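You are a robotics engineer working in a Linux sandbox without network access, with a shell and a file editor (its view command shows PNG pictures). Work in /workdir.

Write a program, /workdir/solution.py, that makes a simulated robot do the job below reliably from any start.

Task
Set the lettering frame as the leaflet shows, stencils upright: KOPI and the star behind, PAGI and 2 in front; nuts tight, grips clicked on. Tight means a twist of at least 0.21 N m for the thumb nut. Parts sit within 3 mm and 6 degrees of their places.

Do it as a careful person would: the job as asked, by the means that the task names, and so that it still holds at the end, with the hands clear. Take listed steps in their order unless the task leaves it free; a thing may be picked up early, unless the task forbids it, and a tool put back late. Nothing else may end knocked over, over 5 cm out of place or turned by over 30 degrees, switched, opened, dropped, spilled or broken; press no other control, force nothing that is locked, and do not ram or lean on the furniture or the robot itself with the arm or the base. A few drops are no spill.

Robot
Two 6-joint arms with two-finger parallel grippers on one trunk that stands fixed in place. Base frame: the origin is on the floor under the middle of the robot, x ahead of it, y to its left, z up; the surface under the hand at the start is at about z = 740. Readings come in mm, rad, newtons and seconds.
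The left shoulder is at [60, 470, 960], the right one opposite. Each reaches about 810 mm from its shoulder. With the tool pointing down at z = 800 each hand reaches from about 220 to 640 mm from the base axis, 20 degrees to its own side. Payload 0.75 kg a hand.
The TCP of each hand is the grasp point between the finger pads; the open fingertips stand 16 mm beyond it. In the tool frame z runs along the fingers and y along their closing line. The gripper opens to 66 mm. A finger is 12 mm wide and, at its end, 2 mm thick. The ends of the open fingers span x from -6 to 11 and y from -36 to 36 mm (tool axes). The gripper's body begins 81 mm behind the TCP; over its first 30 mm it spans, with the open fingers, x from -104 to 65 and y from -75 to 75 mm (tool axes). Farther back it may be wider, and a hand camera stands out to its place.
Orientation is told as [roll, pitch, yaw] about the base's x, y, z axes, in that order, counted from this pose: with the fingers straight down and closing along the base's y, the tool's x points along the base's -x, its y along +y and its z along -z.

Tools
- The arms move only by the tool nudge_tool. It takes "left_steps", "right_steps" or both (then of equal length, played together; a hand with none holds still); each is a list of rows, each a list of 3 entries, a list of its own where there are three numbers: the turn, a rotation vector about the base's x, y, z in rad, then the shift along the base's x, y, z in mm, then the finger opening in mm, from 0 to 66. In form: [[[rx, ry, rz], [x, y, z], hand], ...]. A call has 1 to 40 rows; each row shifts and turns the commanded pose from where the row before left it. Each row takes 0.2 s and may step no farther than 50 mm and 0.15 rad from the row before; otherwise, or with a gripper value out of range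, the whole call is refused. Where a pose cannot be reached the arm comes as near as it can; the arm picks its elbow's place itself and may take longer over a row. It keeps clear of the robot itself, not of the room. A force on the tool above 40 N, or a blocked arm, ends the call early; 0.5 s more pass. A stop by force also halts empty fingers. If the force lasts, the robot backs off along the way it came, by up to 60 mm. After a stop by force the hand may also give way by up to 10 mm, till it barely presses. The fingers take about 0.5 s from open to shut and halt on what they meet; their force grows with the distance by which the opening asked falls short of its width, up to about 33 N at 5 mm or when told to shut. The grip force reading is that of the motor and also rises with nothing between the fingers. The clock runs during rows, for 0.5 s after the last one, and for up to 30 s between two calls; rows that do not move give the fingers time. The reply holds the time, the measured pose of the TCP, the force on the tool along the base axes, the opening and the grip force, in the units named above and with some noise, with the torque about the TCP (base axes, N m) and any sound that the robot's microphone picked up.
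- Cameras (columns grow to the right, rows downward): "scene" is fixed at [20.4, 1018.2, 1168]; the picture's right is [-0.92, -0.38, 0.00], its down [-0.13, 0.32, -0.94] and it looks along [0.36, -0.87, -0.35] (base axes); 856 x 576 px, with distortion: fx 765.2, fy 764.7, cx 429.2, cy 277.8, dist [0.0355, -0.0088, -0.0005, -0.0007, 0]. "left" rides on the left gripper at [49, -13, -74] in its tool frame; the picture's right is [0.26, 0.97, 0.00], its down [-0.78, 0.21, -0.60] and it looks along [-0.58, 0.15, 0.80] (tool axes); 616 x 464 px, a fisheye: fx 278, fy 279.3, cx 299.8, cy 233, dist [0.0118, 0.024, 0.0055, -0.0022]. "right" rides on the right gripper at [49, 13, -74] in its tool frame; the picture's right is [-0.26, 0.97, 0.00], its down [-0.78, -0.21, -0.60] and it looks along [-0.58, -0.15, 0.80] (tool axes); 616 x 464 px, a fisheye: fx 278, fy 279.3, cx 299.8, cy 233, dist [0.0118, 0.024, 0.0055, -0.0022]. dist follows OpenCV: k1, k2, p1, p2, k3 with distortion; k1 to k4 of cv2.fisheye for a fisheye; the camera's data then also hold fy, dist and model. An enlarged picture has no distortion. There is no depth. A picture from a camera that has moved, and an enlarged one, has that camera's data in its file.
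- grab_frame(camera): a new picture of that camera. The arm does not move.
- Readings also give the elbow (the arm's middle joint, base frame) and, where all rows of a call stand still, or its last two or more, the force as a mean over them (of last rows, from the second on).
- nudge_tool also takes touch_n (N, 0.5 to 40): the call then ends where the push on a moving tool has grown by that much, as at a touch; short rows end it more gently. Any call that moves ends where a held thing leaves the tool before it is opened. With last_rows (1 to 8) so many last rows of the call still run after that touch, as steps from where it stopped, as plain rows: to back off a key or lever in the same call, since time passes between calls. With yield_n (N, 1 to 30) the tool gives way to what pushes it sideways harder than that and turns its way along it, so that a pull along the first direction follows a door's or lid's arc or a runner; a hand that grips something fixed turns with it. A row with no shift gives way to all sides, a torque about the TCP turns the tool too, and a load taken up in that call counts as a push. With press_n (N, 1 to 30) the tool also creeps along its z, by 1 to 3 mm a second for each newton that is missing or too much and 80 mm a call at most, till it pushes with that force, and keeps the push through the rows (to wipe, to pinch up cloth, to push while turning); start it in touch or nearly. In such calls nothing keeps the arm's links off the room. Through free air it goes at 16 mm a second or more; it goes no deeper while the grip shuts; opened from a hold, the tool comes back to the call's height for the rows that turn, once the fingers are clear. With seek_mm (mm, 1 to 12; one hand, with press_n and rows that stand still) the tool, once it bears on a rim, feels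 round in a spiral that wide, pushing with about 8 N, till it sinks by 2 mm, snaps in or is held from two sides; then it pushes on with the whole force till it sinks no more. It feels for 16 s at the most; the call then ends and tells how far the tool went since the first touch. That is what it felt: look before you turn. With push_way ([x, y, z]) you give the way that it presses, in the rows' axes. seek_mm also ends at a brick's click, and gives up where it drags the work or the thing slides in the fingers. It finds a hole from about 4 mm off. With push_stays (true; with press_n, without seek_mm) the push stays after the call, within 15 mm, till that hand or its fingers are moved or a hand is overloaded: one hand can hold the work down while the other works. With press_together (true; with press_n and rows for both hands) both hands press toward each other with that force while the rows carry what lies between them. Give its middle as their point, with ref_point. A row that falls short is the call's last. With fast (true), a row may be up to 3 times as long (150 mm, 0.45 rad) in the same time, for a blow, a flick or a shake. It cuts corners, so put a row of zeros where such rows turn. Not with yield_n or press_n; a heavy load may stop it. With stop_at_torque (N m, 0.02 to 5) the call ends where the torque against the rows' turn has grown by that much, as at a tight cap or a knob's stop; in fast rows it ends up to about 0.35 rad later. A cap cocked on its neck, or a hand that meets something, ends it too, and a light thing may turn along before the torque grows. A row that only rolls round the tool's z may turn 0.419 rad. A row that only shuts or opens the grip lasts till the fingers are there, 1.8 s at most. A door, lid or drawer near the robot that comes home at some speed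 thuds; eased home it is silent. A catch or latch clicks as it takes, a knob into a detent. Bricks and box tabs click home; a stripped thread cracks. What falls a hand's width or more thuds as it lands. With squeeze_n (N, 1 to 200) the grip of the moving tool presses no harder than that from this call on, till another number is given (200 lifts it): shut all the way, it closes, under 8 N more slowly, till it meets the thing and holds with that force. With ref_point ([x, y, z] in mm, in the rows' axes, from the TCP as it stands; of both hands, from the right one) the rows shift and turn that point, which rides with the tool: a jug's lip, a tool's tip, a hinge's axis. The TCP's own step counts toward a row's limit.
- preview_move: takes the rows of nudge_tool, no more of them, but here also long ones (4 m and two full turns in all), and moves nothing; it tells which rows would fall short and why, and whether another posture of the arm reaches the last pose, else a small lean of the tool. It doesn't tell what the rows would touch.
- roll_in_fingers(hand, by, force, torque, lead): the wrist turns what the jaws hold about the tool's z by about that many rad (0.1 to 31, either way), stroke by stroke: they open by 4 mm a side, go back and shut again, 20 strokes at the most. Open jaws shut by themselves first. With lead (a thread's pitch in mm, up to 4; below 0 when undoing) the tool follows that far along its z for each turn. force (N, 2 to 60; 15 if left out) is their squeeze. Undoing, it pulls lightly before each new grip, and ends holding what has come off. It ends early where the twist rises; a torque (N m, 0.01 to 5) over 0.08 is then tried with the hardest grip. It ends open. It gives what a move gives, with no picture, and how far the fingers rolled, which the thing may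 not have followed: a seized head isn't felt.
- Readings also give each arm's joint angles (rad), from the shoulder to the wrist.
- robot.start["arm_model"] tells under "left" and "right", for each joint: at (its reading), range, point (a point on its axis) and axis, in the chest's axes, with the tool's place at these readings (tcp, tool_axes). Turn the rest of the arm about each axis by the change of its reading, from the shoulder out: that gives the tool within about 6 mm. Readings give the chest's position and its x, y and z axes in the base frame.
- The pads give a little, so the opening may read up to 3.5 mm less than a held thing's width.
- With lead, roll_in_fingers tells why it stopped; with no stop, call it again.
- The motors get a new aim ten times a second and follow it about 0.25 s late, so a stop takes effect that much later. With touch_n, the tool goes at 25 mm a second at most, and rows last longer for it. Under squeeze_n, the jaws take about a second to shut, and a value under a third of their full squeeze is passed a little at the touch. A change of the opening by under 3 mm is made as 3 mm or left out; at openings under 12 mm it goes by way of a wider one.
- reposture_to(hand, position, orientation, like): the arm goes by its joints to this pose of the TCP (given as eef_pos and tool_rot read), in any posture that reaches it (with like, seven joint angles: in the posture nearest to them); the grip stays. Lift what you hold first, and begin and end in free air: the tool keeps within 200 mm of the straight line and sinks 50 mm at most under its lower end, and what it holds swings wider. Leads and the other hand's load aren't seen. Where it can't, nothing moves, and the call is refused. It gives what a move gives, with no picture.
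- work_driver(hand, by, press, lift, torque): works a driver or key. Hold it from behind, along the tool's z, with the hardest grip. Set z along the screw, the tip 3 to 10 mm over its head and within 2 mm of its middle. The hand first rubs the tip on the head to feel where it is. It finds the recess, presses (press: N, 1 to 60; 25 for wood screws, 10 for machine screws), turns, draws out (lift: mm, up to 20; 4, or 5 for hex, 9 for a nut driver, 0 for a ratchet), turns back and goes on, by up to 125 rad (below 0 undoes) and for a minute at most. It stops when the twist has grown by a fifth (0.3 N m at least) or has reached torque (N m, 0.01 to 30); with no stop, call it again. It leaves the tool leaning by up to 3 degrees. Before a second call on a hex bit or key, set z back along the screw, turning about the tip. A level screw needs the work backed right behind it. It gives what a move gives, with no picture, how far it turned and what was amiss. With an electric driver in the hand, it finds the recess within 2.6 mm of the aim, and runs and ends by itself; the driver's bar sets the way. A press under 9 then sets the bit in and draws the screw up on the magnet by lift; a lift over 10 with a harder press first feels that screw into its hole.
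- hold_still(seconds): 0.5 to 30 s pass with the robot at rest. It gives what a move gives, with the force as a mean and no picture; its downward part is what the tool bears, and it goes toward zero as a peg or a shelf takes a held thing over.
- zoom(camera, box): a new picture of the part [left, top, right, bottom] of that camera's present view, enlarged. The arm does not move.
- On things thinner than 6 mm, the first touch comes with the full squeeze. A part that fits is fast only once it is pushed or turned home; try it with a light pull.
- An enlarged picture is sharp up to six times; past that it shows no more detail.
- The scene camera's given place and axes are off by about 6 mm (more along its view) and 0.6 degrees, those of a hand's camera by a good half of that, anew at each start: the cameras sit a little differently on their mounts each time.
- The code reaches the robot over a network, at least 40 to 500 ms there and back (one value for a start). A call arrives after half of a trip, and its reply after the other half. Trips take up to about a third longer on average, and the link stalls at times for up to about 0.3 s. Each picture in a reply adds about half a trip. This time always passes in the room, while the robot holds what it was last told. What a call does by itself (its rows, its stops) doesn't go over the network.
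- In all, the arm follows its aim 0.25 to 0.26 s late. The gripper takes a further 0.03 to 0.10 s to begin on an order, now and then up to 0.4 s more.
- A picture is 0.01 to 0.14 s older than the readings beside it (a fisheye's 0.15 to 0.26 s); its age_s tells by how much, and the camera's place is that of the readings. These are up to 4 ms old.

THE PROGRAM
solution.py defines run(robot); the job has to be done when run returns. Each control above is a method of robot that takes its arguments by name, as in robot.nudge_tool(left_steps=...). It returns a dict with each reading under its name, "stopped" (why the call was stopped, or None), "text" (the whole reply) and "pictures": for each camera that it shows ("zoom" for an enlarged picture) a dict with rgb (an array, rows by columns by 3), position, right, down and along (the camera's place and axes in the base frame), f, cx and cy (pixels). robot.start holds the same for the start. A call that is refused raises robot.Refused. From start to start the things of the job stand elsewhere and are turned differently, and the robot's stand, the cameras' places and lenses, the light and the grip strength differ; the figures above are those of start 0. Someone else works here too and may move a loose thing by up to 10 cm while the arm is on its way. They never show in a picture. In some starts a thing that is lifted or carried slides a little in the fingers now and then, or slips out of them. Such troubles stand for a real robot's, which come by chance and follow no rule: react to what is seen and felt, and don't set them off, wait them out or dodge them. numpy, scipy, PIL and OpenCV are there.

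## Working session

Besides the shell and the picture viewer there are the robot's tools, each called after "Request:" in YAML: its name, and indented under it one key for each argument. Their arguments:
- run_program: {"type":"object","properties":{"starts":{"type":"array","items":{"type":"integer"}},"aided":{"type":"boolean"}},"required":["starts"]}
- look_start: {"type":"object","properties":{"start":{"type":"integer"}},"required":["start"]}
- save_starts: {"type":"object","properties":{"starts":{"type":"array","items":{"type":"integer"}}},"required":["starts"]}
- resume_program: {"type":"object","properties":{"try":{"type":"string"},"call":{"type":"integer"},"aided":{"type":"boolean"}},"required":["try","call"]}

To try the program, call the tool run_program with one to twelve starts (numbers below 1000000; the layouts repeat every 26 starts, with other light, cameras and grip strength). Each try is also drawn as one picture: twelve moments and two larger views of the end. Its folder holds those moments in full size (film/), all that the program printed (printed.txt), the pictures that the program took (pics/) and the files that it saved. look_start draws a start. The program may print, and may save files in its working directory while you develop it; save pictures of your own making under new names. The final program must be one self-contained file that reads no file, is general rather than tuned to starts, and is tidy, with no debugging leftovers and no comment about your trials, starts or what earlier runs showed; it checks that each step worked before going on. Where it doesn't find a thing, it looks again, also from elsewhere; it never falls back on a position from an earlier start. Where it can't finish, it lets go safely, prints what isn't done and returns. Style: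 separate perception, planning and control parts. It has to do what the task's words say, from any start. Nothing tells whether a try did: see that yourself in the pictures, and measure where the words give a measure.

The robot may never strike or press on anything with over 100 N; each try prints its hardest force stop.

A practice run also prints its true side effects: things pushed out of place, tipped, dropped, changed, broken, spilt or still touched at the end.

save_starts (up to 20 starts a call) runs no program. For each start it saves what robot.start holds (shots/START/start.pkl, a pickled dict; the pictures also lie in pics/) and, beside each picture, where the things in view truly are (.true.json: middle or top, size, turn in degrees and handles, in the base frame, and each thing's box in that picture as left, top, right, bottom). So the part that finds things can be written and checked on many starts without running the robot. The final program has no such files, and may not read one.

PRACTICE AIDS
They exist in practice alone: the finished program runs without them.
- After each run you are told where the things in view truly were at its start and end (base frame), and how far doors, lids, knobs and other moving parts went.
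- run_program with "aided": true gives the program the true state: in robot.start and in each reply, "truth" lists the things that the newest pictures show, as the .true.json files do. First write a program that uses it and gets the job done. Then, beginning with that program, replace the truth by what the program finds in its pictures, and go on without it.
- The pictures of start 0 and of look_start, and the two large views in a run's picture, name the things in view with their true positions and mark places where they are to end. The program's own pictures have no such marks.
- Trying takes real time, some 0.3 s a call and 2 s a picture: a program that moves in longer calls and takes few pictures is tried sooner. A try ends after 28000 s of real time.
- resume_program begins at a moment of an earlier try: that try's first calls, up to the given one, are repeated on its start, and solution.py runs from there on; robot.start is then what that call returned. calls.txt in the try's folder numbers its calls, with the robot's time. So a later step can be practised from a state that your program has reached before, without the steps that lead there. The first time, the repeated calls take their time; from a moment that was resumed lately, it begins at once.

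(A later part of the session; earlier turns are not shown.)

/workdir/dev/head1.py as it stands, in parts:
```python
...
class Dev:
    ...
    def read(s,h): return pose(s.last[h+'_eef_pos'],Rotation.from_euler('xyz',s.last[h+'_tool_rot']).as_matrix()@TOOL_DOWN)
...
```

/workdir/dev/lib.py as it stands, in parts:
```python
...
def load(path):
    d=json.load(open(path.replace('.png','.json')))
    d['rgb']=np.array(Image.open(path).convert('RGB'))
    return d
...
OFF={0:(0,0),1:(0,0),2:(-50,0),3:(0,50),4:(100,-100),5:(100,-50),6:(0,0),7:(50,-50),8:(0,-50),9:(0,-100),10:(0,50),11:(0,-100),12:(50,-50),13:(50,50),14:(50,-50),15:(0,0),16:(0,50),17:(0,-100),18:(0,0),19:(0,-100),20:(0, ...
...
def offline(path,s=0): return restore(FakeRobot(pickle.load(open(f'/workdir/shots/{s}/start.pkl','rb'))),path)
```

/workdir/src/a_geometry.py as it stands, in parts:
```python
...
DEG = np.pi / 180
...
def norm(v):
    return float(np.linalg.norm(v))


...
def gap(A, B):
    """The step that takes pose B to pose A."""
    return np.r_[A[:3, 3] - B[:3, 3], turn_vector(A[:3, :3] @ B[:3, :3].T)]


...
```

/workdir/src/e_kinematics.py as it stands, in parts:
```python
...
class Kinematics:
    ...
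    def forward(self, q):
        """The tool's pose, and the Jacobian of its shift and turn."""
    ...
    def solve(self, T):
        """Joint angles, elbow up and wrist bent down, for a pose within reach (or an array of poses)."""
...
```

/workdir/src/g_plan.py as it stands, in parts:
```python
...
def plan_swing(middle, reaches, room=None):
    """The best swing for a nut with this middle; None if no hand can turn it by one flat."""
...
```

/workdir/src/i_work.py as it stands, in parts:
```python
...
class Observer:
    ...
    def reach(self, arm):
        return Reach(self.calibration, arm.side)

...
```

```bash
cd /workdir && cat runs/027_start2/said.txt | grep -v "^right_\|^chest" | awk 'NR>=129' | sed -E 's/lag \[[^]]*\] //' | cut -c1-110
```

```text
     71 h39.90 d [ 1.9 -1.1 -0.9] [ 0.1  0.2 -0.7] Mz [15. 16.] Fz 9.2 26.8
     76 h39.88 d [ 1.9 -1.2 -0.9] [ 0.4  0.1 -1. ] Mz [23. 20.] Fz 13.2 26.8
     82 h39.86 d [ 2.2 -1.5 -0.8] [ 0.5  0.2 -1.7] Mz [34. 31.] Fz 8.0 26.8
     87 h39.84 d [ 2.1 -1.6 -1.1] [ 0.1  0.  -2.4] Mz [42. 38.] Fz 9.5 26.8
     93 h39.83 d [ 2.2 -1.6 -1.2] [ 0.2  0.1 -2.7] Mz [52. 47.] Fz 11.3 26.8
     98 h39.81 d [ 2.6 -1.7 -1.3] [ 0.4  0.  -3.4] Mz [63. 51.] Fz 12.8 27.1
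    104 h39.78 d [ 3.1 -1.9 -1.3] [ 0.7  0.2 -3.1] Mz [55. 52.] Fz 8.1 27.5
    111 h39.76 d [ 4.2 -2.3 -1.1] [ 0.7  0.3 -2.7] Mz [46. 48.] Fz 5.7 28.2
    117 h39.74 d [ 5.5 -3.  -1.2] [ 0.8  0.4 -2.6] Mz [49. 43.] Fz 6.2 28.6
  nut seen True 0.62 [-1.5  0.2  0.5 -0.2 -0.4  5.6] view 3 slide [-2.3 -0.8 -2.7]
CHECKPOINT tight t 1744.3
swing left 30 90
      2 h39.28 d [ 0.5 -0.2 -0.1] [ 0.6 -0.3 -1.3] Mz [30. 32.] Fz 6.6 28.8
      5 h39.27 d [ 1.3 -0.4 -0.4] [ 0.8 -0.1 -1. ] Mz [27. 26.] Fz 7.9 28.8
      8 h39.26 d [ 2.1 -0.9 -0.9] [ 0.5  0.2 -0.7] Mz [17. 20.] Fz 10.8 28.8
     11 h39.25 d [ 2.6 -1.3 -1.3] [ 0.3  0.3 -0.8] Mz [14. 15.] Fz 10.3 28.8
     15 h39.24 d [ 3.1 -1.8 -1.2] [ 0.5  0.4 -0.2] Mz [14.  6.] Fz 4.1 28.6
     18 h39.23 d [ 3.3 -2.4 -1.3] [0.6 0.7 0.1] Mz [ 6. -2.] Fz 2.4 27.9
     21 h39.22 d [ 3.5 -2.9 -1.4] [0.6 0.7 0.1] Mz [ 4. -7.] Fz 3.6 27.5
     24 h39.21 d [ 3.7 -3.1 -1.2] [0.7 0.7 0.3] Mz [  0. -13.] Fz 4.3 27.1
     27 h39.20 d [ 3.2 -3.  -1.3] [ 0.9  0.7 -0.3] Mz [12. 12.] Fz 6.8 26.8
     29 h39.19 d [ 2.7 -2.9 -1.3] [ 1.   0.4 -0.7] Mz [21. 15.] Fz 6.1 26.8
     32 h39.18 d [ 2.3 -2.8 -1.4] [ 1.1  0.2 -1.2] Mz [34. 20.] Fz 5.4 26.8
     35 h39.17 d [ 1.9 -2.8 -1.2] [ 1.3 -0.1 -1.3] Mz [41. 26.] Fz 4.3 26.8
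     38 h39.16 d [ 1.8 -3.  -1.2] [ 1.1 -0.1 -1.2] Mz [43. 18.] Fz 4.2 26.8
     40 h39.15 d [ 1.4 -3.2 -1.2] [ 1.1 -0.3 -1.6] Mz [36. 22.] Fz 4.3 26.8
     44 h39.14 d [ 1.2 -3.3 -1.2] [ 1.3 -0.3 -1.5] Mz [43. 23.] Fz 3.7 26.8
     46 h39.13 d [ 1.1 -3.4 -1.2] [ 1.1 -0.3 -1.7] Mz [38. 27.] Fz 5.0 26.8
     50 h39.12 d [ 1.1 -3.5 -1. ] [ 1.1 -0.4 -1.6] Mz [47. 35.] Fz 3.0 27.1
     52 h39.11 d [ 1.  -3.6 -1.1] [ 0.9 -0.5 -1.9] Mz [44. 28.] Fz 3.9 27.1
     55 h39.10 d [ 0.7 -3.7 -1. ] [ 0.9 -0.5 -1.9] Mz [48. 34.] Fz 2.1 27.1
     59 h39.09 d [ 0.6 -3.8 -1.1] [ 0.9 -0.7 -1.4] Mz [51. 28.] Fz 5.7 27.1
     61 h39.08 d [ 0.5 -3.5 -1.3] [ 0.8 -0.7 -1.6] Mz [42. 28.] Fz 5.0 27.1
     64 h39.07 d [ 0.2 -3.6 -1.3] [ 0.6 -0.8 -1.6] Mz [56. 28.] Fz 4.5 27.1
     68 h39.06 d [ 0.  -3.6 -1.3] [ 0.8 -0.9 -1.5] Mz [50. 41.] Fz 4.2 27.1
     70 h39.05 d [-0.2 -3.7 -1.4] [ 0.5 -1.  -1.9] Mz [58. 34.] Fz 4.2 27.1
     73 h39.04 d [-0.4 -3.7 -1.4] [ 0.4 -1.1 -1.6] Mz [63. 34.] Fz 4.3 27.3
      1 h39.03 d [ 0.4  0.1 -0.2] [ 0.8 -0.  -1.7] Mz [58. 52.] Fz 5.9 27.7
      4 h39.02 d [ 1.  -0.3 -0.7] [ 0.9 -0.2 -1.9] Mz [49. 44.] Fz 6.0 28.2
      7 h39.01 d [ 1.9 -0.2 -0.6] [ 1.3 -0.  -2.1] Mz [47. 44.] Fz 3.8 28.4
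     11 h39.00 d [ 2.8 -0.6 -0.5] [ 1.2  0.1 -1.6] Mz [40. 47.] Fz 1.0 28.6
     14 h38.99 d [ 3.1 -0.8 -0.6] [ 1.4  0.2 -1.3] Mz [34. 34.] Fz -0.8 28.8
     17 h38.98 d [ 3.4 -0.8 -0.6] [ 1.2  0.2 -1.2] Mz [35. 25.] Fz 1.5 28.8
     21 h38.96 d [ 3.6 -1.  -0.6] [ 1.1  0.2 -0.5] Mz [25. 15.] Fz 1.1 28.8
     23 h38.96 d [ 4.  -1.4 -0.8] [ 0.9  0.5 -0.9] Mz [23. 17.] Fz 5.6 28.8
     27 h38.94 d [ 4.  -1.8 -1.2] [ 0.8  0.8 -0.2] Mz [14. 11.] Fz 2.7 28.4
     31 h38.93 d [ 4.1 -2.1 -1.3] [0.5 0.7 0.4] Mz [-9. -6.] Fz 4.7 27.9
     33 h38.92 d [ 4.3 -2.6 -1.6] [ 0.6  0.6 -0.1] Mz [ 5. -7.] Fz 4.8 27.5
  nut seen True 0.86 [-1.3  0.5  1.4 -0.7 -0.  -5.9] view 4 slide [-4.5 -0.7 -3.1]
swing left 0 180
      3 h39.38 d [ 0.2 -0.3 -0.7] [0.2 0.4 0.1] Mz [4. 2.] Fz 15.8 28.6
      5 h39.37 d [-0.1 -0.4 -1. ] [ 0.4  0.3 -0.6] Mz [ 8. 13.] Fz 11.4 28.4
      9 h39.36 d [-0.4  0.1 -1.4] [ 0.1  0.4 -0.4] Mz [11. 13.] Fz 9.6 28.2
     12 h39.35 d [-0.5  0.4 -1.6] [0.2 0.3 0.2] Mz [ 2. -9.] Fz 5.6 27.5
     15 h39.34 d [-0.6  0.4 -1.7] [ 0.   0.2 -0.2] Mz [5. 9.] Fz 7.1 27.1
     17 h39.33 d [-0.6  0.6 -1.8] [ 0.1  0.2 -1.2] Mz [21. 22.] Fz 7.3 26.8
     19 h39.33 d [-0.5  0.5 -1.9] [ 0.2  0.2 -2.5] Mz [41. 39.] Fz 9.7 26.8
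     20 h39.32 d [-0.8  0.2 -2.1] [ 0.2  0.2 -3.7] Mz [62. 54.] Fz 7.1 27.1
     23 h39.31 d [-0.6 -0.4 -2.2] [ 0.3  0.1 -3.7] Mz [55. 55.] Fz 6.6 27.5
     27 h39.30 d [-0.9 -1.1 -2.4] [ 0.4  0.1 -3.3] Mz [52. 53.] Fz 7.0 27.9
     30 h39.29 d [-1.4 -1.8 -2.2] [ 0.3  0.1 -3.2] Mz [54. 53.] Fz 8.1 28.2
     34 h39.27 d [-1.8 -2.4 -2.3] [ 0.3  0.2 -2.6] Mz [52. 44.] Fz 7.8 28.6
     37 h39.26 d [-2.5 -3.1 -2.5] [ 0.4  0.  -2.4] Mz [37. 41.] Fz 7.1 28.6
     42 h39.25 d [-3.3 -4.3 -2.6] [ 0.1  0.2 -0.4] Mz [38. 14.] Fz 7.1 28.4
  nut seen True 0.53 [-0.1 -0.  -0.5  0.3 -1.1 -2.4] view 5 slide [-2.  -0.6 -2.9]
swing left 0 180
      1 h39.73 d [ 0.2 -0.3 -0.1] [ 0.2 -0.1 -1.7] Mz [26. 24.] Fz 11.3 28.8
      5 h39.72 d [ 0.2 -0.4 -0.3] [ 0.3  0.  -1.6] Mz [30. 31.] Fz 8.3 28.8
      8 h39.71 d [ 0.4 -0.7 -0.4] [ 0.2  0.1 -1. ] Mz [19. 21.] Fz 7.0 28.8
     11 h39.70 d [ 0.6 -1.3 -0.6] [ 0.3  0.2 -0.9] Mz [14. 14.] Fz 4.6 28.6
     15 h39.68 d [ 0.5 -2.1 -0.6] [ 0.2  0.2 -0.4] Mz [15. 12.] Fz 4.8 28.4
     19 h39.67 d [ 0.1 -2.6 -0.6] [0.3 0.1 0.8] Mz [-4. -4.] Fz 5.3 27.5
     22 h39.66 d [-0.1 -3.4 -1. ] [0.4 0.2 0.9] Mz [-3. -7.] Fz 5.9 27.1
     24 h39.65 d [-0.2 -3.2 -1. ] [ 0.3  0.2 -0.2] Mz [16. 12.] Fz 3.2 26.8
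     26 h39.64 d [-0.2 -3.1 -1.2] [ 0.1  0.3 -1.2] Mz [31. 26.] Fz 6.5 26.8
     28 h39.64 d [-0.2 -3.3 -1.2] [ 0.3  0.  -2.1] Mz [41. 37.] Fz 4.5 26.8
     30 h39.63 d [-0.3 -3.8 -1.3] [ 0.4  0.  -2.8] Mz [55. 49.] Fz 5.3 27.1
     34 h39.62 d [-0.2 -4.6 -1.1] [ 0.3 -0.1 -2.5] Mz [47. 53.] Fz 6.0 27.5
     37 h39.61 d [-0.7 -5.2 -1.3] [ 0.4 -0.1 -2.5] Mz [48. 44.] Fz 5.5 27.7
  nut seen True 0.84 [-1.8  0.3  1.5 -0.6 -0.8  7.6] view 6 slide [-2.8 -0.4 -3.2]
swing left 0 180
      2 h39.73 d [-0.  -0.3 -0.4] [ 0.3 -0.1 -1.2] Mz [25. 23.] Fz 13.3 28.8
      5 h39.73 d [ 0.  -0.4 -0.9] [ 0.7  0.2 -1.4] Mz [27. 26.] Fz 13.0 28.8
      8 h39.72 d [-0.2 -0.7 -1.1] [ 0.6  0.3 -1.5] Mz [28. 27.] Fz 7.0 28.8
     11 h39.70 d [-0.9 -1.3 -1.3] [ 0.5  0.1 -1. ] Mz [20. 22.] Fz 6.4 28.8
     14 h39.69 d [-1.1 -1.3 -1.4] [ 0.4  0.1 -1.1] Mz [22. 20.] Fz 4.3 28.6
     18 h39.68 d [-1.2 -1.2 -1.6] [ 0.3  0.1 -0.4] Mz [14. 11.] Fz 6.6 28.4
     22 h39.67 d [-1.6 -1.4 -1.7] [0.2 0.  0.5] Mz [ 1. -1.] Fz 4.1 27.5
     24 h39.66 d [-2.1 -1.7 -1.6] [ 0.4 -0.   0.4] Mz [-1.  2.] Fz 7.2 27.1
     26 h39.65 d [-2.2 -1.8 -1.8] [ 0.4  0.  -0.7] Mz [18. 15.] Fz 7.4 26.8
     29 h39.64 d [-2.4 -1.9 -1.9] [ 0.3  0.1 -1.4] Mz [31. 25.] Fz 5.3 26.8
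     31 h39.63 d [-2.8 -2.3 -1.9] [ 0.3 -0.1 -1.8] Mz [40. 31.] Fz 5.0 26.8
     34 h39.62 d [-3.2 -2.5 -1.8] [ 0.3 -0.1 -2.3] Mz [49. 45.] Fz 5.1 27.1
     37 h39.61 d [-4.  -2.8 -1.9] [ 0.3  0.  -2. ] Mz [48. 43.] Fz 6.5 27.3
     40 h39.60 d [-4.6 -2.7 -2.2] [ 0.4 -0.  -1.9] Mz [47. 41.] Fz 7.6 27.5
  nut seen True 0.85 [-1.8  0.8  1.2 -1.  -1.3  7.5] view 7 slide [-2.6 -2.  -3.4]
```

```bash
cd /workdir && cat dev/lib.py | sed -n 1,91p | cut -c1-220
```

```text
import sys,glob,json,pickle,time
from PIL import Image
for f in sorted(glob.glob('/workdir/src/*.py')):
    exec(compile(open(f).read(),f,'exec'))
np.set_printoptions(precision=2,suppress=True,linewidth=170)
def load(path):
    d=json.load(open(path.replace('.png','.json')))
    d['rgb']=np.array(Image.open(path).convert('RGB'))
    return d
def save(im,f='/workdir/dev/a.png'): Image.fromarray(im).save(f)
def hcat(L):
    h=max(a.shape[0] for a in L);return np.hstack([np.pad(a,((0,h-a.shape[0]),(0,0),(0,0))) for a in L])
def vcat(L):
    w=max(a.shape[1] for a in L);return np.vstack([np.pad(a,((0,0),(0,w-a.shape[1]),(0,0))) for a in L])
def tile(L,n): return vcat([hcat(L[i:i+n]) for i in range(0,len(L),n)])
def draw(view,outlines,k=2,crop=None,text=None,gam=1):
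    im=cv2.resize(view.rgb,None,fx=k,fy=k,interpolation=cv2.INTER_CUBIC)
    if gam!=1: im=(255*(im/255.)**gam).astype(np.uint8)
    for o in outlines:
        if o.view is not view or not len(o): continue
        for p,f,m in zip(o.pixels(),o.found,o.misses()):
            q=(p+.5)*k-.5
            cv2.circle(im,(int(q[0]*16),int(q[1]*16)),16,(0,255,0) if f and abs(m)<1.3 else (255,0,255) if f else (255,255,0),-1,cv2.LINE_AA,4)
    if crop: im=np.ascontiguousarray(im[int(max(0,crop[1])*k):int(crop[3]*k),int(max(0,crop[0])*k):int(crop[2]*k)])
    if text: cv2.putText(im,text,(3,14),0,.5,(255,255,0))
    return im
def mount(h):
    s=1 if h=='right' else -1
    R=np.array([[-.26*s,.97,0],[-.78,-.21*s,-.6],[-.58,-.15*s,.8]]).T
    u,_,v=np.linalg.svd(R);return pose((49,13*s,-74),u@v)
DOWN0=np.diag([-1.,1,-1])
def toolpose(r,h): return pose(r[h+'_eef_pos'],Rotation.from_euler('xyz',r[h+'_tool_rot']).as_matrix()@DOWN0)
OFF={0:(0,0),1:(0,0),2:(-50,0),3:(0,50),4:(100,-100),5:(100,-50),6:(0,0),7:(50,-50),8:(0,-50),9:(0,-100),10:(0,50),11:(0,-100),12:(50,-50),13:(50,50),14:(50,-50),15:(0,0),16:(0,50),17:(0,-100),18:(0,0),19:(0,-100),20:(0,
def truth0(s):
    T={}
    for c in ['scene','left','right']:
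        for t in json.load(open(f'/workdir/shots/{s%26}/pics/000_{c}.true.json'))['things']:
            T[(t['name'],tuple(t['centre']))]=t
    return list(T.values())
def scene0(s,F=(501,160)):
    ox,oy=OFF[s%26]
    T=flat_pose(F[0]+ox,F[1]+oy,752)
    B=[Body(FRAME,T,'frame'),Body(BENCH,T.copy(),'bench'),Body(PLATE,flat_pose(471+ox,485+oy,765,np.pi/2),'plate')]
    B+=[Body(STENCIL,flat_pose(*t['centre'],np.radians(t['yaw']+90)),t['name']) for t in truth0(s) if 'stencil' in t['name']]
    return B
def rig0(st):
    ch={h:Kinematics(st['arm_model'][h],np.array(st['chest position'])) for h in HANDS}
    M={h:inverse(toolpose(st,h))@View(st['pictures'][h]).told for h in HANDS}
    cal=Calibration(ch,M);sc=Scene();return cal,sc,Sight(cal,sc)
def replay(run):
    L=pickle.load(open(f'runs/{run}/log.pkl','rb'));st=L[0]['start'];cal,sc,si=rig0(st)
    v=si.view(st['pictures']['left'],'left',66);si.fit_mount(v);assert si.find_frame(v)
    si.fit_mount(si.view(st['pictures']['right'],'right',66));V=[]
    for e in L[1:]:
        if 'pic' not in e: continue
        v=si.view(e['pic'],e['h'],e['opening']);si.fit_mount(v);ok=si.find_frame(v) if e['first'] else si.localise(v)
        v.ok=ok;v.rel=inverse(sc.frame.T)@v.T;V.append(v)
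    for v in V: si.localise(v,learn=False)
    return cal,sc,si,V
import glob as _g
R9=sorted(p.split('/')[-1] for p in _g.glob('/workdir/runs/009_*'))
def fullscene(run):
    cal,sc,si,V=replay(run)
    for n,T in pickle.load(open(f'dev/parts_{run}.pkl','rb')): sc.parts.append(Body({'stencil':STENCIL,'nut':NUT,'grip':KNOB}[n],T,n))
    return cal,sc,si,V
def angs(T): return (tool_angles(T)/DEG).round().astype(int)
def shape_of(n): return {'nut':NUT,'grip':KNOB,'plate':PLATE}.get(n,STENCIL)
def runviews(run):
    run=sorted(_g.glob(f'/workdir/runs/{run}*'))[-1];L=pickle.load(open(run+'/log.pkl','rb'))
    P=[p for p in sorted(_g.glob(run+'/pics/*.png'),key=lambda p:int(p.split('/')[-1].split('_')[0])) if not p.split('/')[-1].startswith('000')]
    return L,P
def getview(L,P,i):
    d=L['V'][i];v=View(load(P[i+len(P)-len(L['V'])]));v.T=d['T'];v.d=d;v.side=d['side']
    sh=[b.shape for b in hand_bodies(np.eye(4),0)]+([shape_of(d['load'])] if d['load'] else [])
    v.carried=[Body(s,T) for s,T in zip(sh,d['carried'])] if 'carried' in d else hand_bodies(inverse(mount(d['side'])),d['opening'])
    sc=Scene();sc.put_frame(d['frame'] if d.get('frame') is not None else flat_pose(501,160,752));sc.parts=[Body(shape_of(n),T,n) for n,T in d['parts']]
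    if d.get('bench') is not None: sc.bench.T=d['bench']
    return v,sc
def show(run,idx,k=1,n=3,f='dev/a.png',over=True,crop=None):
    L,P=runviews(run);ims=[]
    for i in idx:
        v,sc=getview(L,P,i);O=[Outline(v,b,sc.bodies) for b in sc.bodies] if over else []
        if v.d['load'] and over:
            h=v.hand[-1];v.carried=v.carried[:-1];O.append(Outline(v,h,sc.bodies,behind=METAL))
        for o in O: o.search(3)
        ims.append(draw(v,O,k,crop,f"{i%len(L['V'])} {v.side} t={v.d['t']:.0f} {v.d['placed']} {v.d['share']:.2f} {v.d['count']}",.8))
    save(tile(ims,n),f)
exec(open('/workdir/dev/tail.py').read().split('def dump')[0])
class FakeRobot:
    def __init__(s,st): s.start=st
def offline(path,s=0): return restore(FakeRobot(pickle.load(open(f'/workdir/shots/{s}/start.pkl','rb'))),path)
```

```bash
cd /workdir && cat > dev/stiff.py <<'EOF'
exec(open('/workdir/dev/lib.py').read())
j=offline('/workdir/runs/024_start2/four.ckpt',2)
ch=j.arms['left'].chain
rows=[]
for run in ['024_start2','027_start2']:
    A=[a for a in pickle.load(open(f'runs/{run}/log.pkl','rb'))['A'] if a['side']=='left']
    for a in A:
        q=ch.solve(a['reading']);J=ch.forward(q)[1]
        a['q']=q;a['dq']=np.linalg.solve(J,gap(a['aim'],a['reading'])-np.r_[a['state'][:3],a['reading'][:3,:3]@a['state'][3:6]]);a['tau']=J.T@np.r_[a['force'],a['moment']*1000]/1000;a['J']=J
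    for a,b in zip(A,A[1:]):
        if not a['stopped'] and not b['stopped'] and norm(gap(a['reading'],b['reading'])[:3])<15 and norm(gap(a['reading'],b['reading'])[3:])<.15:
            rows.append(np.r_[b['dq']-a['dq'],b['tau']-a['tau'],gap(b['aim'],b['reading'])-gap(a['aim'],a['reading']),b['force']-a['force'],b['moment']-a['moment']])
R=np.array(rows);print(R.shape)
for i in range(6):
    x,y=R[:,i],R[:,6+i];k=(x@y)/(x@x);print(i,'K',round(k,1),'corr',round(np.corrcoef(x,y)[0,1],2),'sd dq',x.std().round(4),'res',(y-k*x).std().round(2))
print(np.linalg.lstsq(R[:,:6],R[:,6:12],rcond=None)[0].T.round(1))
EOF
python3 dev/stiff.py
```

```text
(498, 24)
0 K -46.0 corr -0.17 sd dq 0.0019 res 0.5
1 K -103.6 corr -0.47 sd dq 0.0096 res 1.88
2 K -81.8 corr -0.32 sd dq 0.0068 res 1.63
3 K -6.3 corr -0.13 sd dq 0.0036 res 0.17
4 K -9.3 corr -0.06 sd dq 0.0061 res 1.11
5 K -7.0 corr -0.81 sd dq 0.0117 res 0.06
[[ -53.6   -7.7    4.2  -16.7    1.2   -5.8]
 [  -3.1 -118.2 -142.1   51.8  -44.2   16.8]
 [   5.5  -24.3 -177.1    0.  -128.8   14.2]
 [  -4.    -0.8    0.3   -9.7    2.1   -6.4]
 [  -1.8   33.8  -79.6  -31.   -79.7    5. ]
 [   6.9   -0.2    0.6   -6.1    0.6   -7.4]]
```

```bash
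cd /workdir && cat > dev/stiff2.py <<'EOF'
exec(open('/workdir/dev/lib.py').read())
j=offline('/workdir/runs/024_start2/four.ckpt',2)
ch=j.arms['left'].chain
L=pickle.load(open('runs/027_start2/tlog.pkl','rb'))
K=np.array([43,265,227,10,37,10.])
n=0
for e in L:
    if e['stud']!=(66,-132): continue
    n+=1
    if not(n<22 or 50<n<72) or n%2: continue
    J=ch.forward(e['q'])[1];dq=np.linalg.solve(J,e['lag']);w=-np.linalg.solve((J*np.r_[[1e-3]*3,[1]*3][:,None]).T,K*dq)
    print('%3.0f'%(e['ang']/DEG),'tau',-K*dq,'w',w.round(1)[:3],w[3:],'| F',e['f'],'M',e['ms'][1])
EOF
python3 dev/stiff2.py
```

```text
 12 tau [ 0.11 -4.74  0.96 -0.03  0.43  0.03] w [-17.6  19.8   8.3] [-2.95 -2.12 -1.4 ] | F [-0.9 -2.   5.2] M [0.24 0.22 0.12]
 24 tau [ 0.03 -4.11 -0.54  0.04  0.63 -0.02] w [-6.5  6.7  8.3] [-0.39  0.02 -0.23] | F [-2.1  1.6  7.2] M [0.14 0.13 0.08]
 36 tau [ 0.   -3.44 -1.68  0.    0.73  0.04] w [ 1.4 -1.8  7.8] [1.3  1.3  0.21] | F [-10.3   9.8  19.4] M [0.26 0.34 0.11]
 48 tau [-0.08 -4.27  0.4   0.05  0.23 -0.05] w [-12.6  12.3   7.7] [-1.52 -1.48  0.01] | F [-9.1  8.3 15.8] M [0.23 0.1  0.01]
 60 tau [-0.1  -3.37 -0.97  0.05  0.5  -0.03] w [-2.5  2.8  6.9] [ 0.29  0.32 -0.11] | F [-17.8  16.   14.1] M [ 0.12 -0.1   0.05]
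 72 tau [-0.1  -2.66 -2.41 -0.01  0.7   0.16] w [ 9.4 -7.2  6.5] [ 2.32  2.4  -0.77] | F [-17.2  14.7  12.6] M [ 0.02 -0.02  0.13]
 83 tau [-0.21 -1.74 -2.9   0.11  0.71  0.22] w [ 18.7 -13.3   5. ] [ 3.1   3.92 -1.93] | F [-15.5  13.   10.1] M [0.13 0.14 0.2 ]
  5 tau [-0.09 -4.36  0.56  0.06  0.09  0.13] w [-16.4  19.6   6.9] [-3.36 -2.14 -1.69] | F [ 2.4 -4.2  4.5] M [0.02 0.08 0.22]
 17 tau [-0.16 -2.63 -2.25  0.12  0.31  0.1 ] w [ 5.8 -6.6  5.5] [1.46 1.76 0.65] | F [ 1.2 -3.9  0.4] M [0.12 0.16 0.28]
 30 tau [-0.1  -3.06 -0.24  0.04 -0.1   0.04] w [-6.8  7.5  5.1] [-1.17 -0.76 -0.34] | F [ 6.7 -7.5  0.6] M [0.04 0.14 0.1 ]
 32 tau [-0.07 -1.78 -0.19  0.01 -0.33  0.2 ] w [-4.7  3.8  2.6] [-0.59 -0.97  0.4 ] | F [ 0.2 -1.6  5.4] M [-0.14 -0.24  0.2 ]
 38 tau [-0.09 -1.79 -0.6   0.08 -0.14  0.18] w [-2.   1.5  3.1] [-0.07 -0.26  0.3 ] | F [-6.1  4.7  4.2] M [-0.11 -0.06  0.18]
 44 tau [-0.07 -2.32  0.65  0.14 -0.35  0.19] w [-10.8   9.1   3.4] [-1.5  -1.9   0.74] | F [-4.1  2.8  3.7] M [-0.13 -0.01  0.23]
 50 tau [-0.03 -2.03 -0.23  0.09 -0.16  0.25] w [-4.9  3.5  3.5] [-0.3  -0.79  0.63] | F [-1.4 -0.6  3. ] M [-0.01  0.1   0.35]
 55 tau [ 0.05 -2.18 -0.23  0.03 -0.13  0.37] w [-5.5  3.3  4. ] [-0.   -0.89  0.91] | F [-3.7  1.6  2.1] M [-0.16 -0.07  0.34]
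 61 tau [-0.03 -1.51 -1.1   0.09  0.1   0.28] w [ 2.7 -2.6  3.2] [0.91 0.7  0.03] | F [-5.4  3.8  5. ] M [0.02 0.05 0.28]
 68 tau [-0.03 -1.31 -1.42  0.1   0.22  0.29] w [ 6.3 -5.2  3.1] [ 1.38  1.4  -0.41] | F [-10.3   6.3   4.2] M [-0.06  0.07  0.41]
 73 tau [ 0.02 -0.79 -2.53  0.05  0.39  0.37] w [ 18.5 -14.5   2.9] [ 3.13  3.62 -1.7 ] | F [-11.3   7.3   4.3] M [0.   0.2  0.34]
  4 tau [-0.09 -2.58 -1.64  0.08  0.65  0.24] w [ 2.8 -4.6  5.6] [1.24 1.24 0.96] | F [-1.7 -1.2  6. ] M [0.19 0.17 0.44]
 11 tau [-0.19 -3.18 -0.26  0.05  0.14  0.22] w [-7.2  8.4  5.4] [-1.34 -0.77 -0.43] | F [ 5.2 -7.5  1. ] M [0.2  0.16 0.47]
```

```bash
cd /workdir && cat > dev/stiff.py <<'EOF'
exec(open('/workdir/dev/lib.py').read())
j=offline('/workdir/runs/024_start2/four.ckpt',2)
ch=j.arms['left'].chain
for free in (True,False):
  rows=[]
  for run in ['024_start2','027_start2','011_start2']:
    A=[a for a in pickle.load(open(f'runs/{run}/log.pkl','rb'))['A'] if a['side']=='left']
    for a in A:
        q=ch.solve(a['reading']);J=ch.forward(q)[1]
        a['q']=q;a['dq']=np.linalg.solve(J,gap(a['aim'],a['reading'])-np.r_[a['state'][:3],a['reading'][:3,:3]@a['state'][3:6]]);a['J']=J
    for a,b in zip(A,A[1:]):
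        if not a['stopped'] and not b['stopped'] and norm(gap(a['reading'],b['reading'])[:3])<25 and norm(gap(a['reading'],b['reading'])[3:])<.15 and (a['learn'] and b['learn'])==free:
            J=b['J'];dl=gap(b['aim'],b['reading'])-gap(a['aim'],a['reading']);df=b['force']-a['force'];dm=b['moment']-a['moment']
            rows.append(np.r_[np.linalg.solve(J,dl),J[:3].T@df/1000,J[3:].T@dm])
  R=np.array(rows);print(free,R.shape)
  for nm,Y_ in (('F',R[:,6:12]),('M',R[:,12:18])):
    c=np.linalg.lstsq(R[:,:6],Y_,rcond=None)[0];print(nm);print(np.c_[c.T.round(1),Y_.std(0),(Y_-R[:,:6]@c).std(0)])
EOF
python3 dev/stiff.py
```

```text
True (203, 18)
F
[[  13.4     1.1     5.5   -14.3     1.5   -10.2     0.47    0.47]
 [ -20.7   -62.4  -126.5    24.3   -66.8    14.7     1.16    0.86]
 [ -36.7    11.6  -192.2    27.2  -150.8    40.      1.91    1.42]
 [  -7.7     0.4     1.6    -3.9     2.7     1.7     0.14    0.14]
 [ -44.1    32.8  -107.8    10.5   -91.     29.      1.27    0.9 ]
 [  -0.1     0.     -0.     -0.     -0.      0.      0.      0.  ]]
M
[[-1.2   0.5  -0.2   5.7   0.2   3.3   0.05  0.05]
 [-3.5   3.    4.   -4.5  -8.1  -3.4   0.17  0.16]
 [-3.5   3.    4.   -4.5  -8.1  -3.4   0.17  0.16]
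 [ 5.2   0.2  -0.8  -3.7  -0.7  -2.    0.06  0.05]
 [-3.5   3.1   3.8  -3.9  -9.1  -3.2   0.18  0.16]
 [ 2.2   0.2  -0.4  -2.3  -0.8  -1.2   0.04  0.04]]
False (400, 18)
F
[[ -62.2    -6.6   -10.3   -29.7   -10.5   -12.8     0.54    0.5 ]
 [  43.8  -143.7  -172.8    56.6   -55.7    14.2     2.56    1.95]
 [  39.5   -56.   -197.1     5.3  -122.4     7.4     1.91    1.68]
 [ -10.4    -1.6    -1.5    -7.2     1.3    -2.2     0.15    0.14]
 [  18.4    14.3   -88.3   -19.    -71.8     1.3     1.2     1.11]
 [   0.      0.     -0.      0.     -0.      0.      0.      0.  ]]
M
[[-3.6   0.4  -0.2   7.5  -0.2   8.2   0.13  0.08]
 [-6.9   5.9   7.6  -3.1   3.1  -1.9   0.24  0.23]
 [-6.9   5.9   7.6  -3.1   3.1  -1.9   0.24  0.23]
 [ 3.9   0.3   2.5   0.5   2.2  -4.8   0.13  0.12]
 [-8.3   5.7   7.3  -3.5   1.6  -2.    0.25  0.24]
 [ 6.3  -0.2   0.6  -5.5   1.3  -7.6   0.11  0.06]]
```

```bash
cd /workdir && cat > dev/far.py <<'EOF'
exec(open('/workdir/dev/lib.py').read())
print(OFF)
j=offline('/workdir/runs/024_start2/four.ckpt',2)
R=[j.reach(a) for a in j.arms.values()]
for off in sorted(set(OFF.values())):
    out=[]
    for sh in [(0,0),(-40,0),(-30,27),(-30,-27),(-20,35),(-20,-35)]:
        c=np.array([501+off[0]+sh[0],160+off[1]+sh[1],792.]);S=[plan_swing(c+(x,y,0),R) for x,y in [(66,-132),(66,132)]]
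        out.append('/'.join('%s%2.0f,%3.0f'%(s.side[0],s.tilt/DEG,s.span/DEG) if s else '  none ' for s in S))
    print('%10s'%(off,),sum(v==off for v in OFF.values()),' | '.join(out))
EOF
python3 dev/far.py; ls shots | head -40 | tr '\n' ' '
```

```text
{0: (0, 0), 1: (0, 0), 2: (-50, 0), 3: (0, 50), 4: (100, -100), 5: (100, -50), 6: (0, 0), 7: (50, -50), 8: (0, -50), 9: (0, -100), 10: (0, 50), 11: (0, -100), 12: (50, -50), 13: (50, 50), 14: (50, -50), 15: (0, 0), 16: (0, 50), 17: (0, -100), 18: (0, 0), 19: (0, -100), 20: (0, 50), 21: (0, 0), 22: (0, 0), 23: (0, 0), 24: (50, -50), 25: (50, 50)}
  (-50, 0) 1 l30, 90/l 0,180 | l30, 90/l 0,180 | l25, 90/l 0,180 | r30, 90/l 0,180 | l25, 90/l 0,180 | r30, 90/l 0,180
 (0, -100) 4 r30, 90/l20, 90 | r25, 90/l 5,180 | r30, 90/l 5,180 | r20, 90/l15,135 | r30, 90/l 5,180 | r20, 90/l20, 90
  (0, -50) 1 r35, 45/l15,135 | r30, 90/l 0,180 | r40, 90/l 0,180 | r30, 90/l 5,180 | r35, 45/l 0,180 | r30, 90/l15,135
    (0, 0) 8 l35, 45/l 5,180 | l35, 90/l 0,180 | l30, 90/l 0,180 | r35, 90/l 0,180 | l30, 90/l 0,180 | r40, 90/l 0,180
   (0, 50) 4 l30, 90/l 0,180 | l30, 90/l 0,180 | l25, 90/l 0,180 | l30, 90/l 0,180 | l25, 90/l 0,180 | l-40, 90/l 0,180
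 (50, -50) 4 r40, 45/l25, 90 | r35, 45/l15,135 | r40, 45/l15,135 | r40, 90/l20, 90 | l50, 45/l15, 90 | r40, 90/l25, 90
  (50, 50) 2 l40, 45/l15, 90 | l35, 90/l 0,180 | l35, 90/l 0,180 | l35, 45/l10,135 | l-40, 90/l 5,180 | l40, 45/l15,135
(100, -100) 1 r50, 45/l35, 45 | r35, 45/l30, 90 | r45, 45/l30, 90 | r35, 45/l40, 90 | r50, 45/l30, 90 | r35, 45/l35, 45
(100, -50) 1   none /l35, 90 | r45, 45/l30, 90 |   none /l30, 90 | r45, 45/l30, 90 |   none /l30, 90 | r45, 45/l35, 90
0 1 10 11 12 13 14 15 16 17 18 19 2 20 21 22 23 24 25 3 4 5 6 7 8 9 
```

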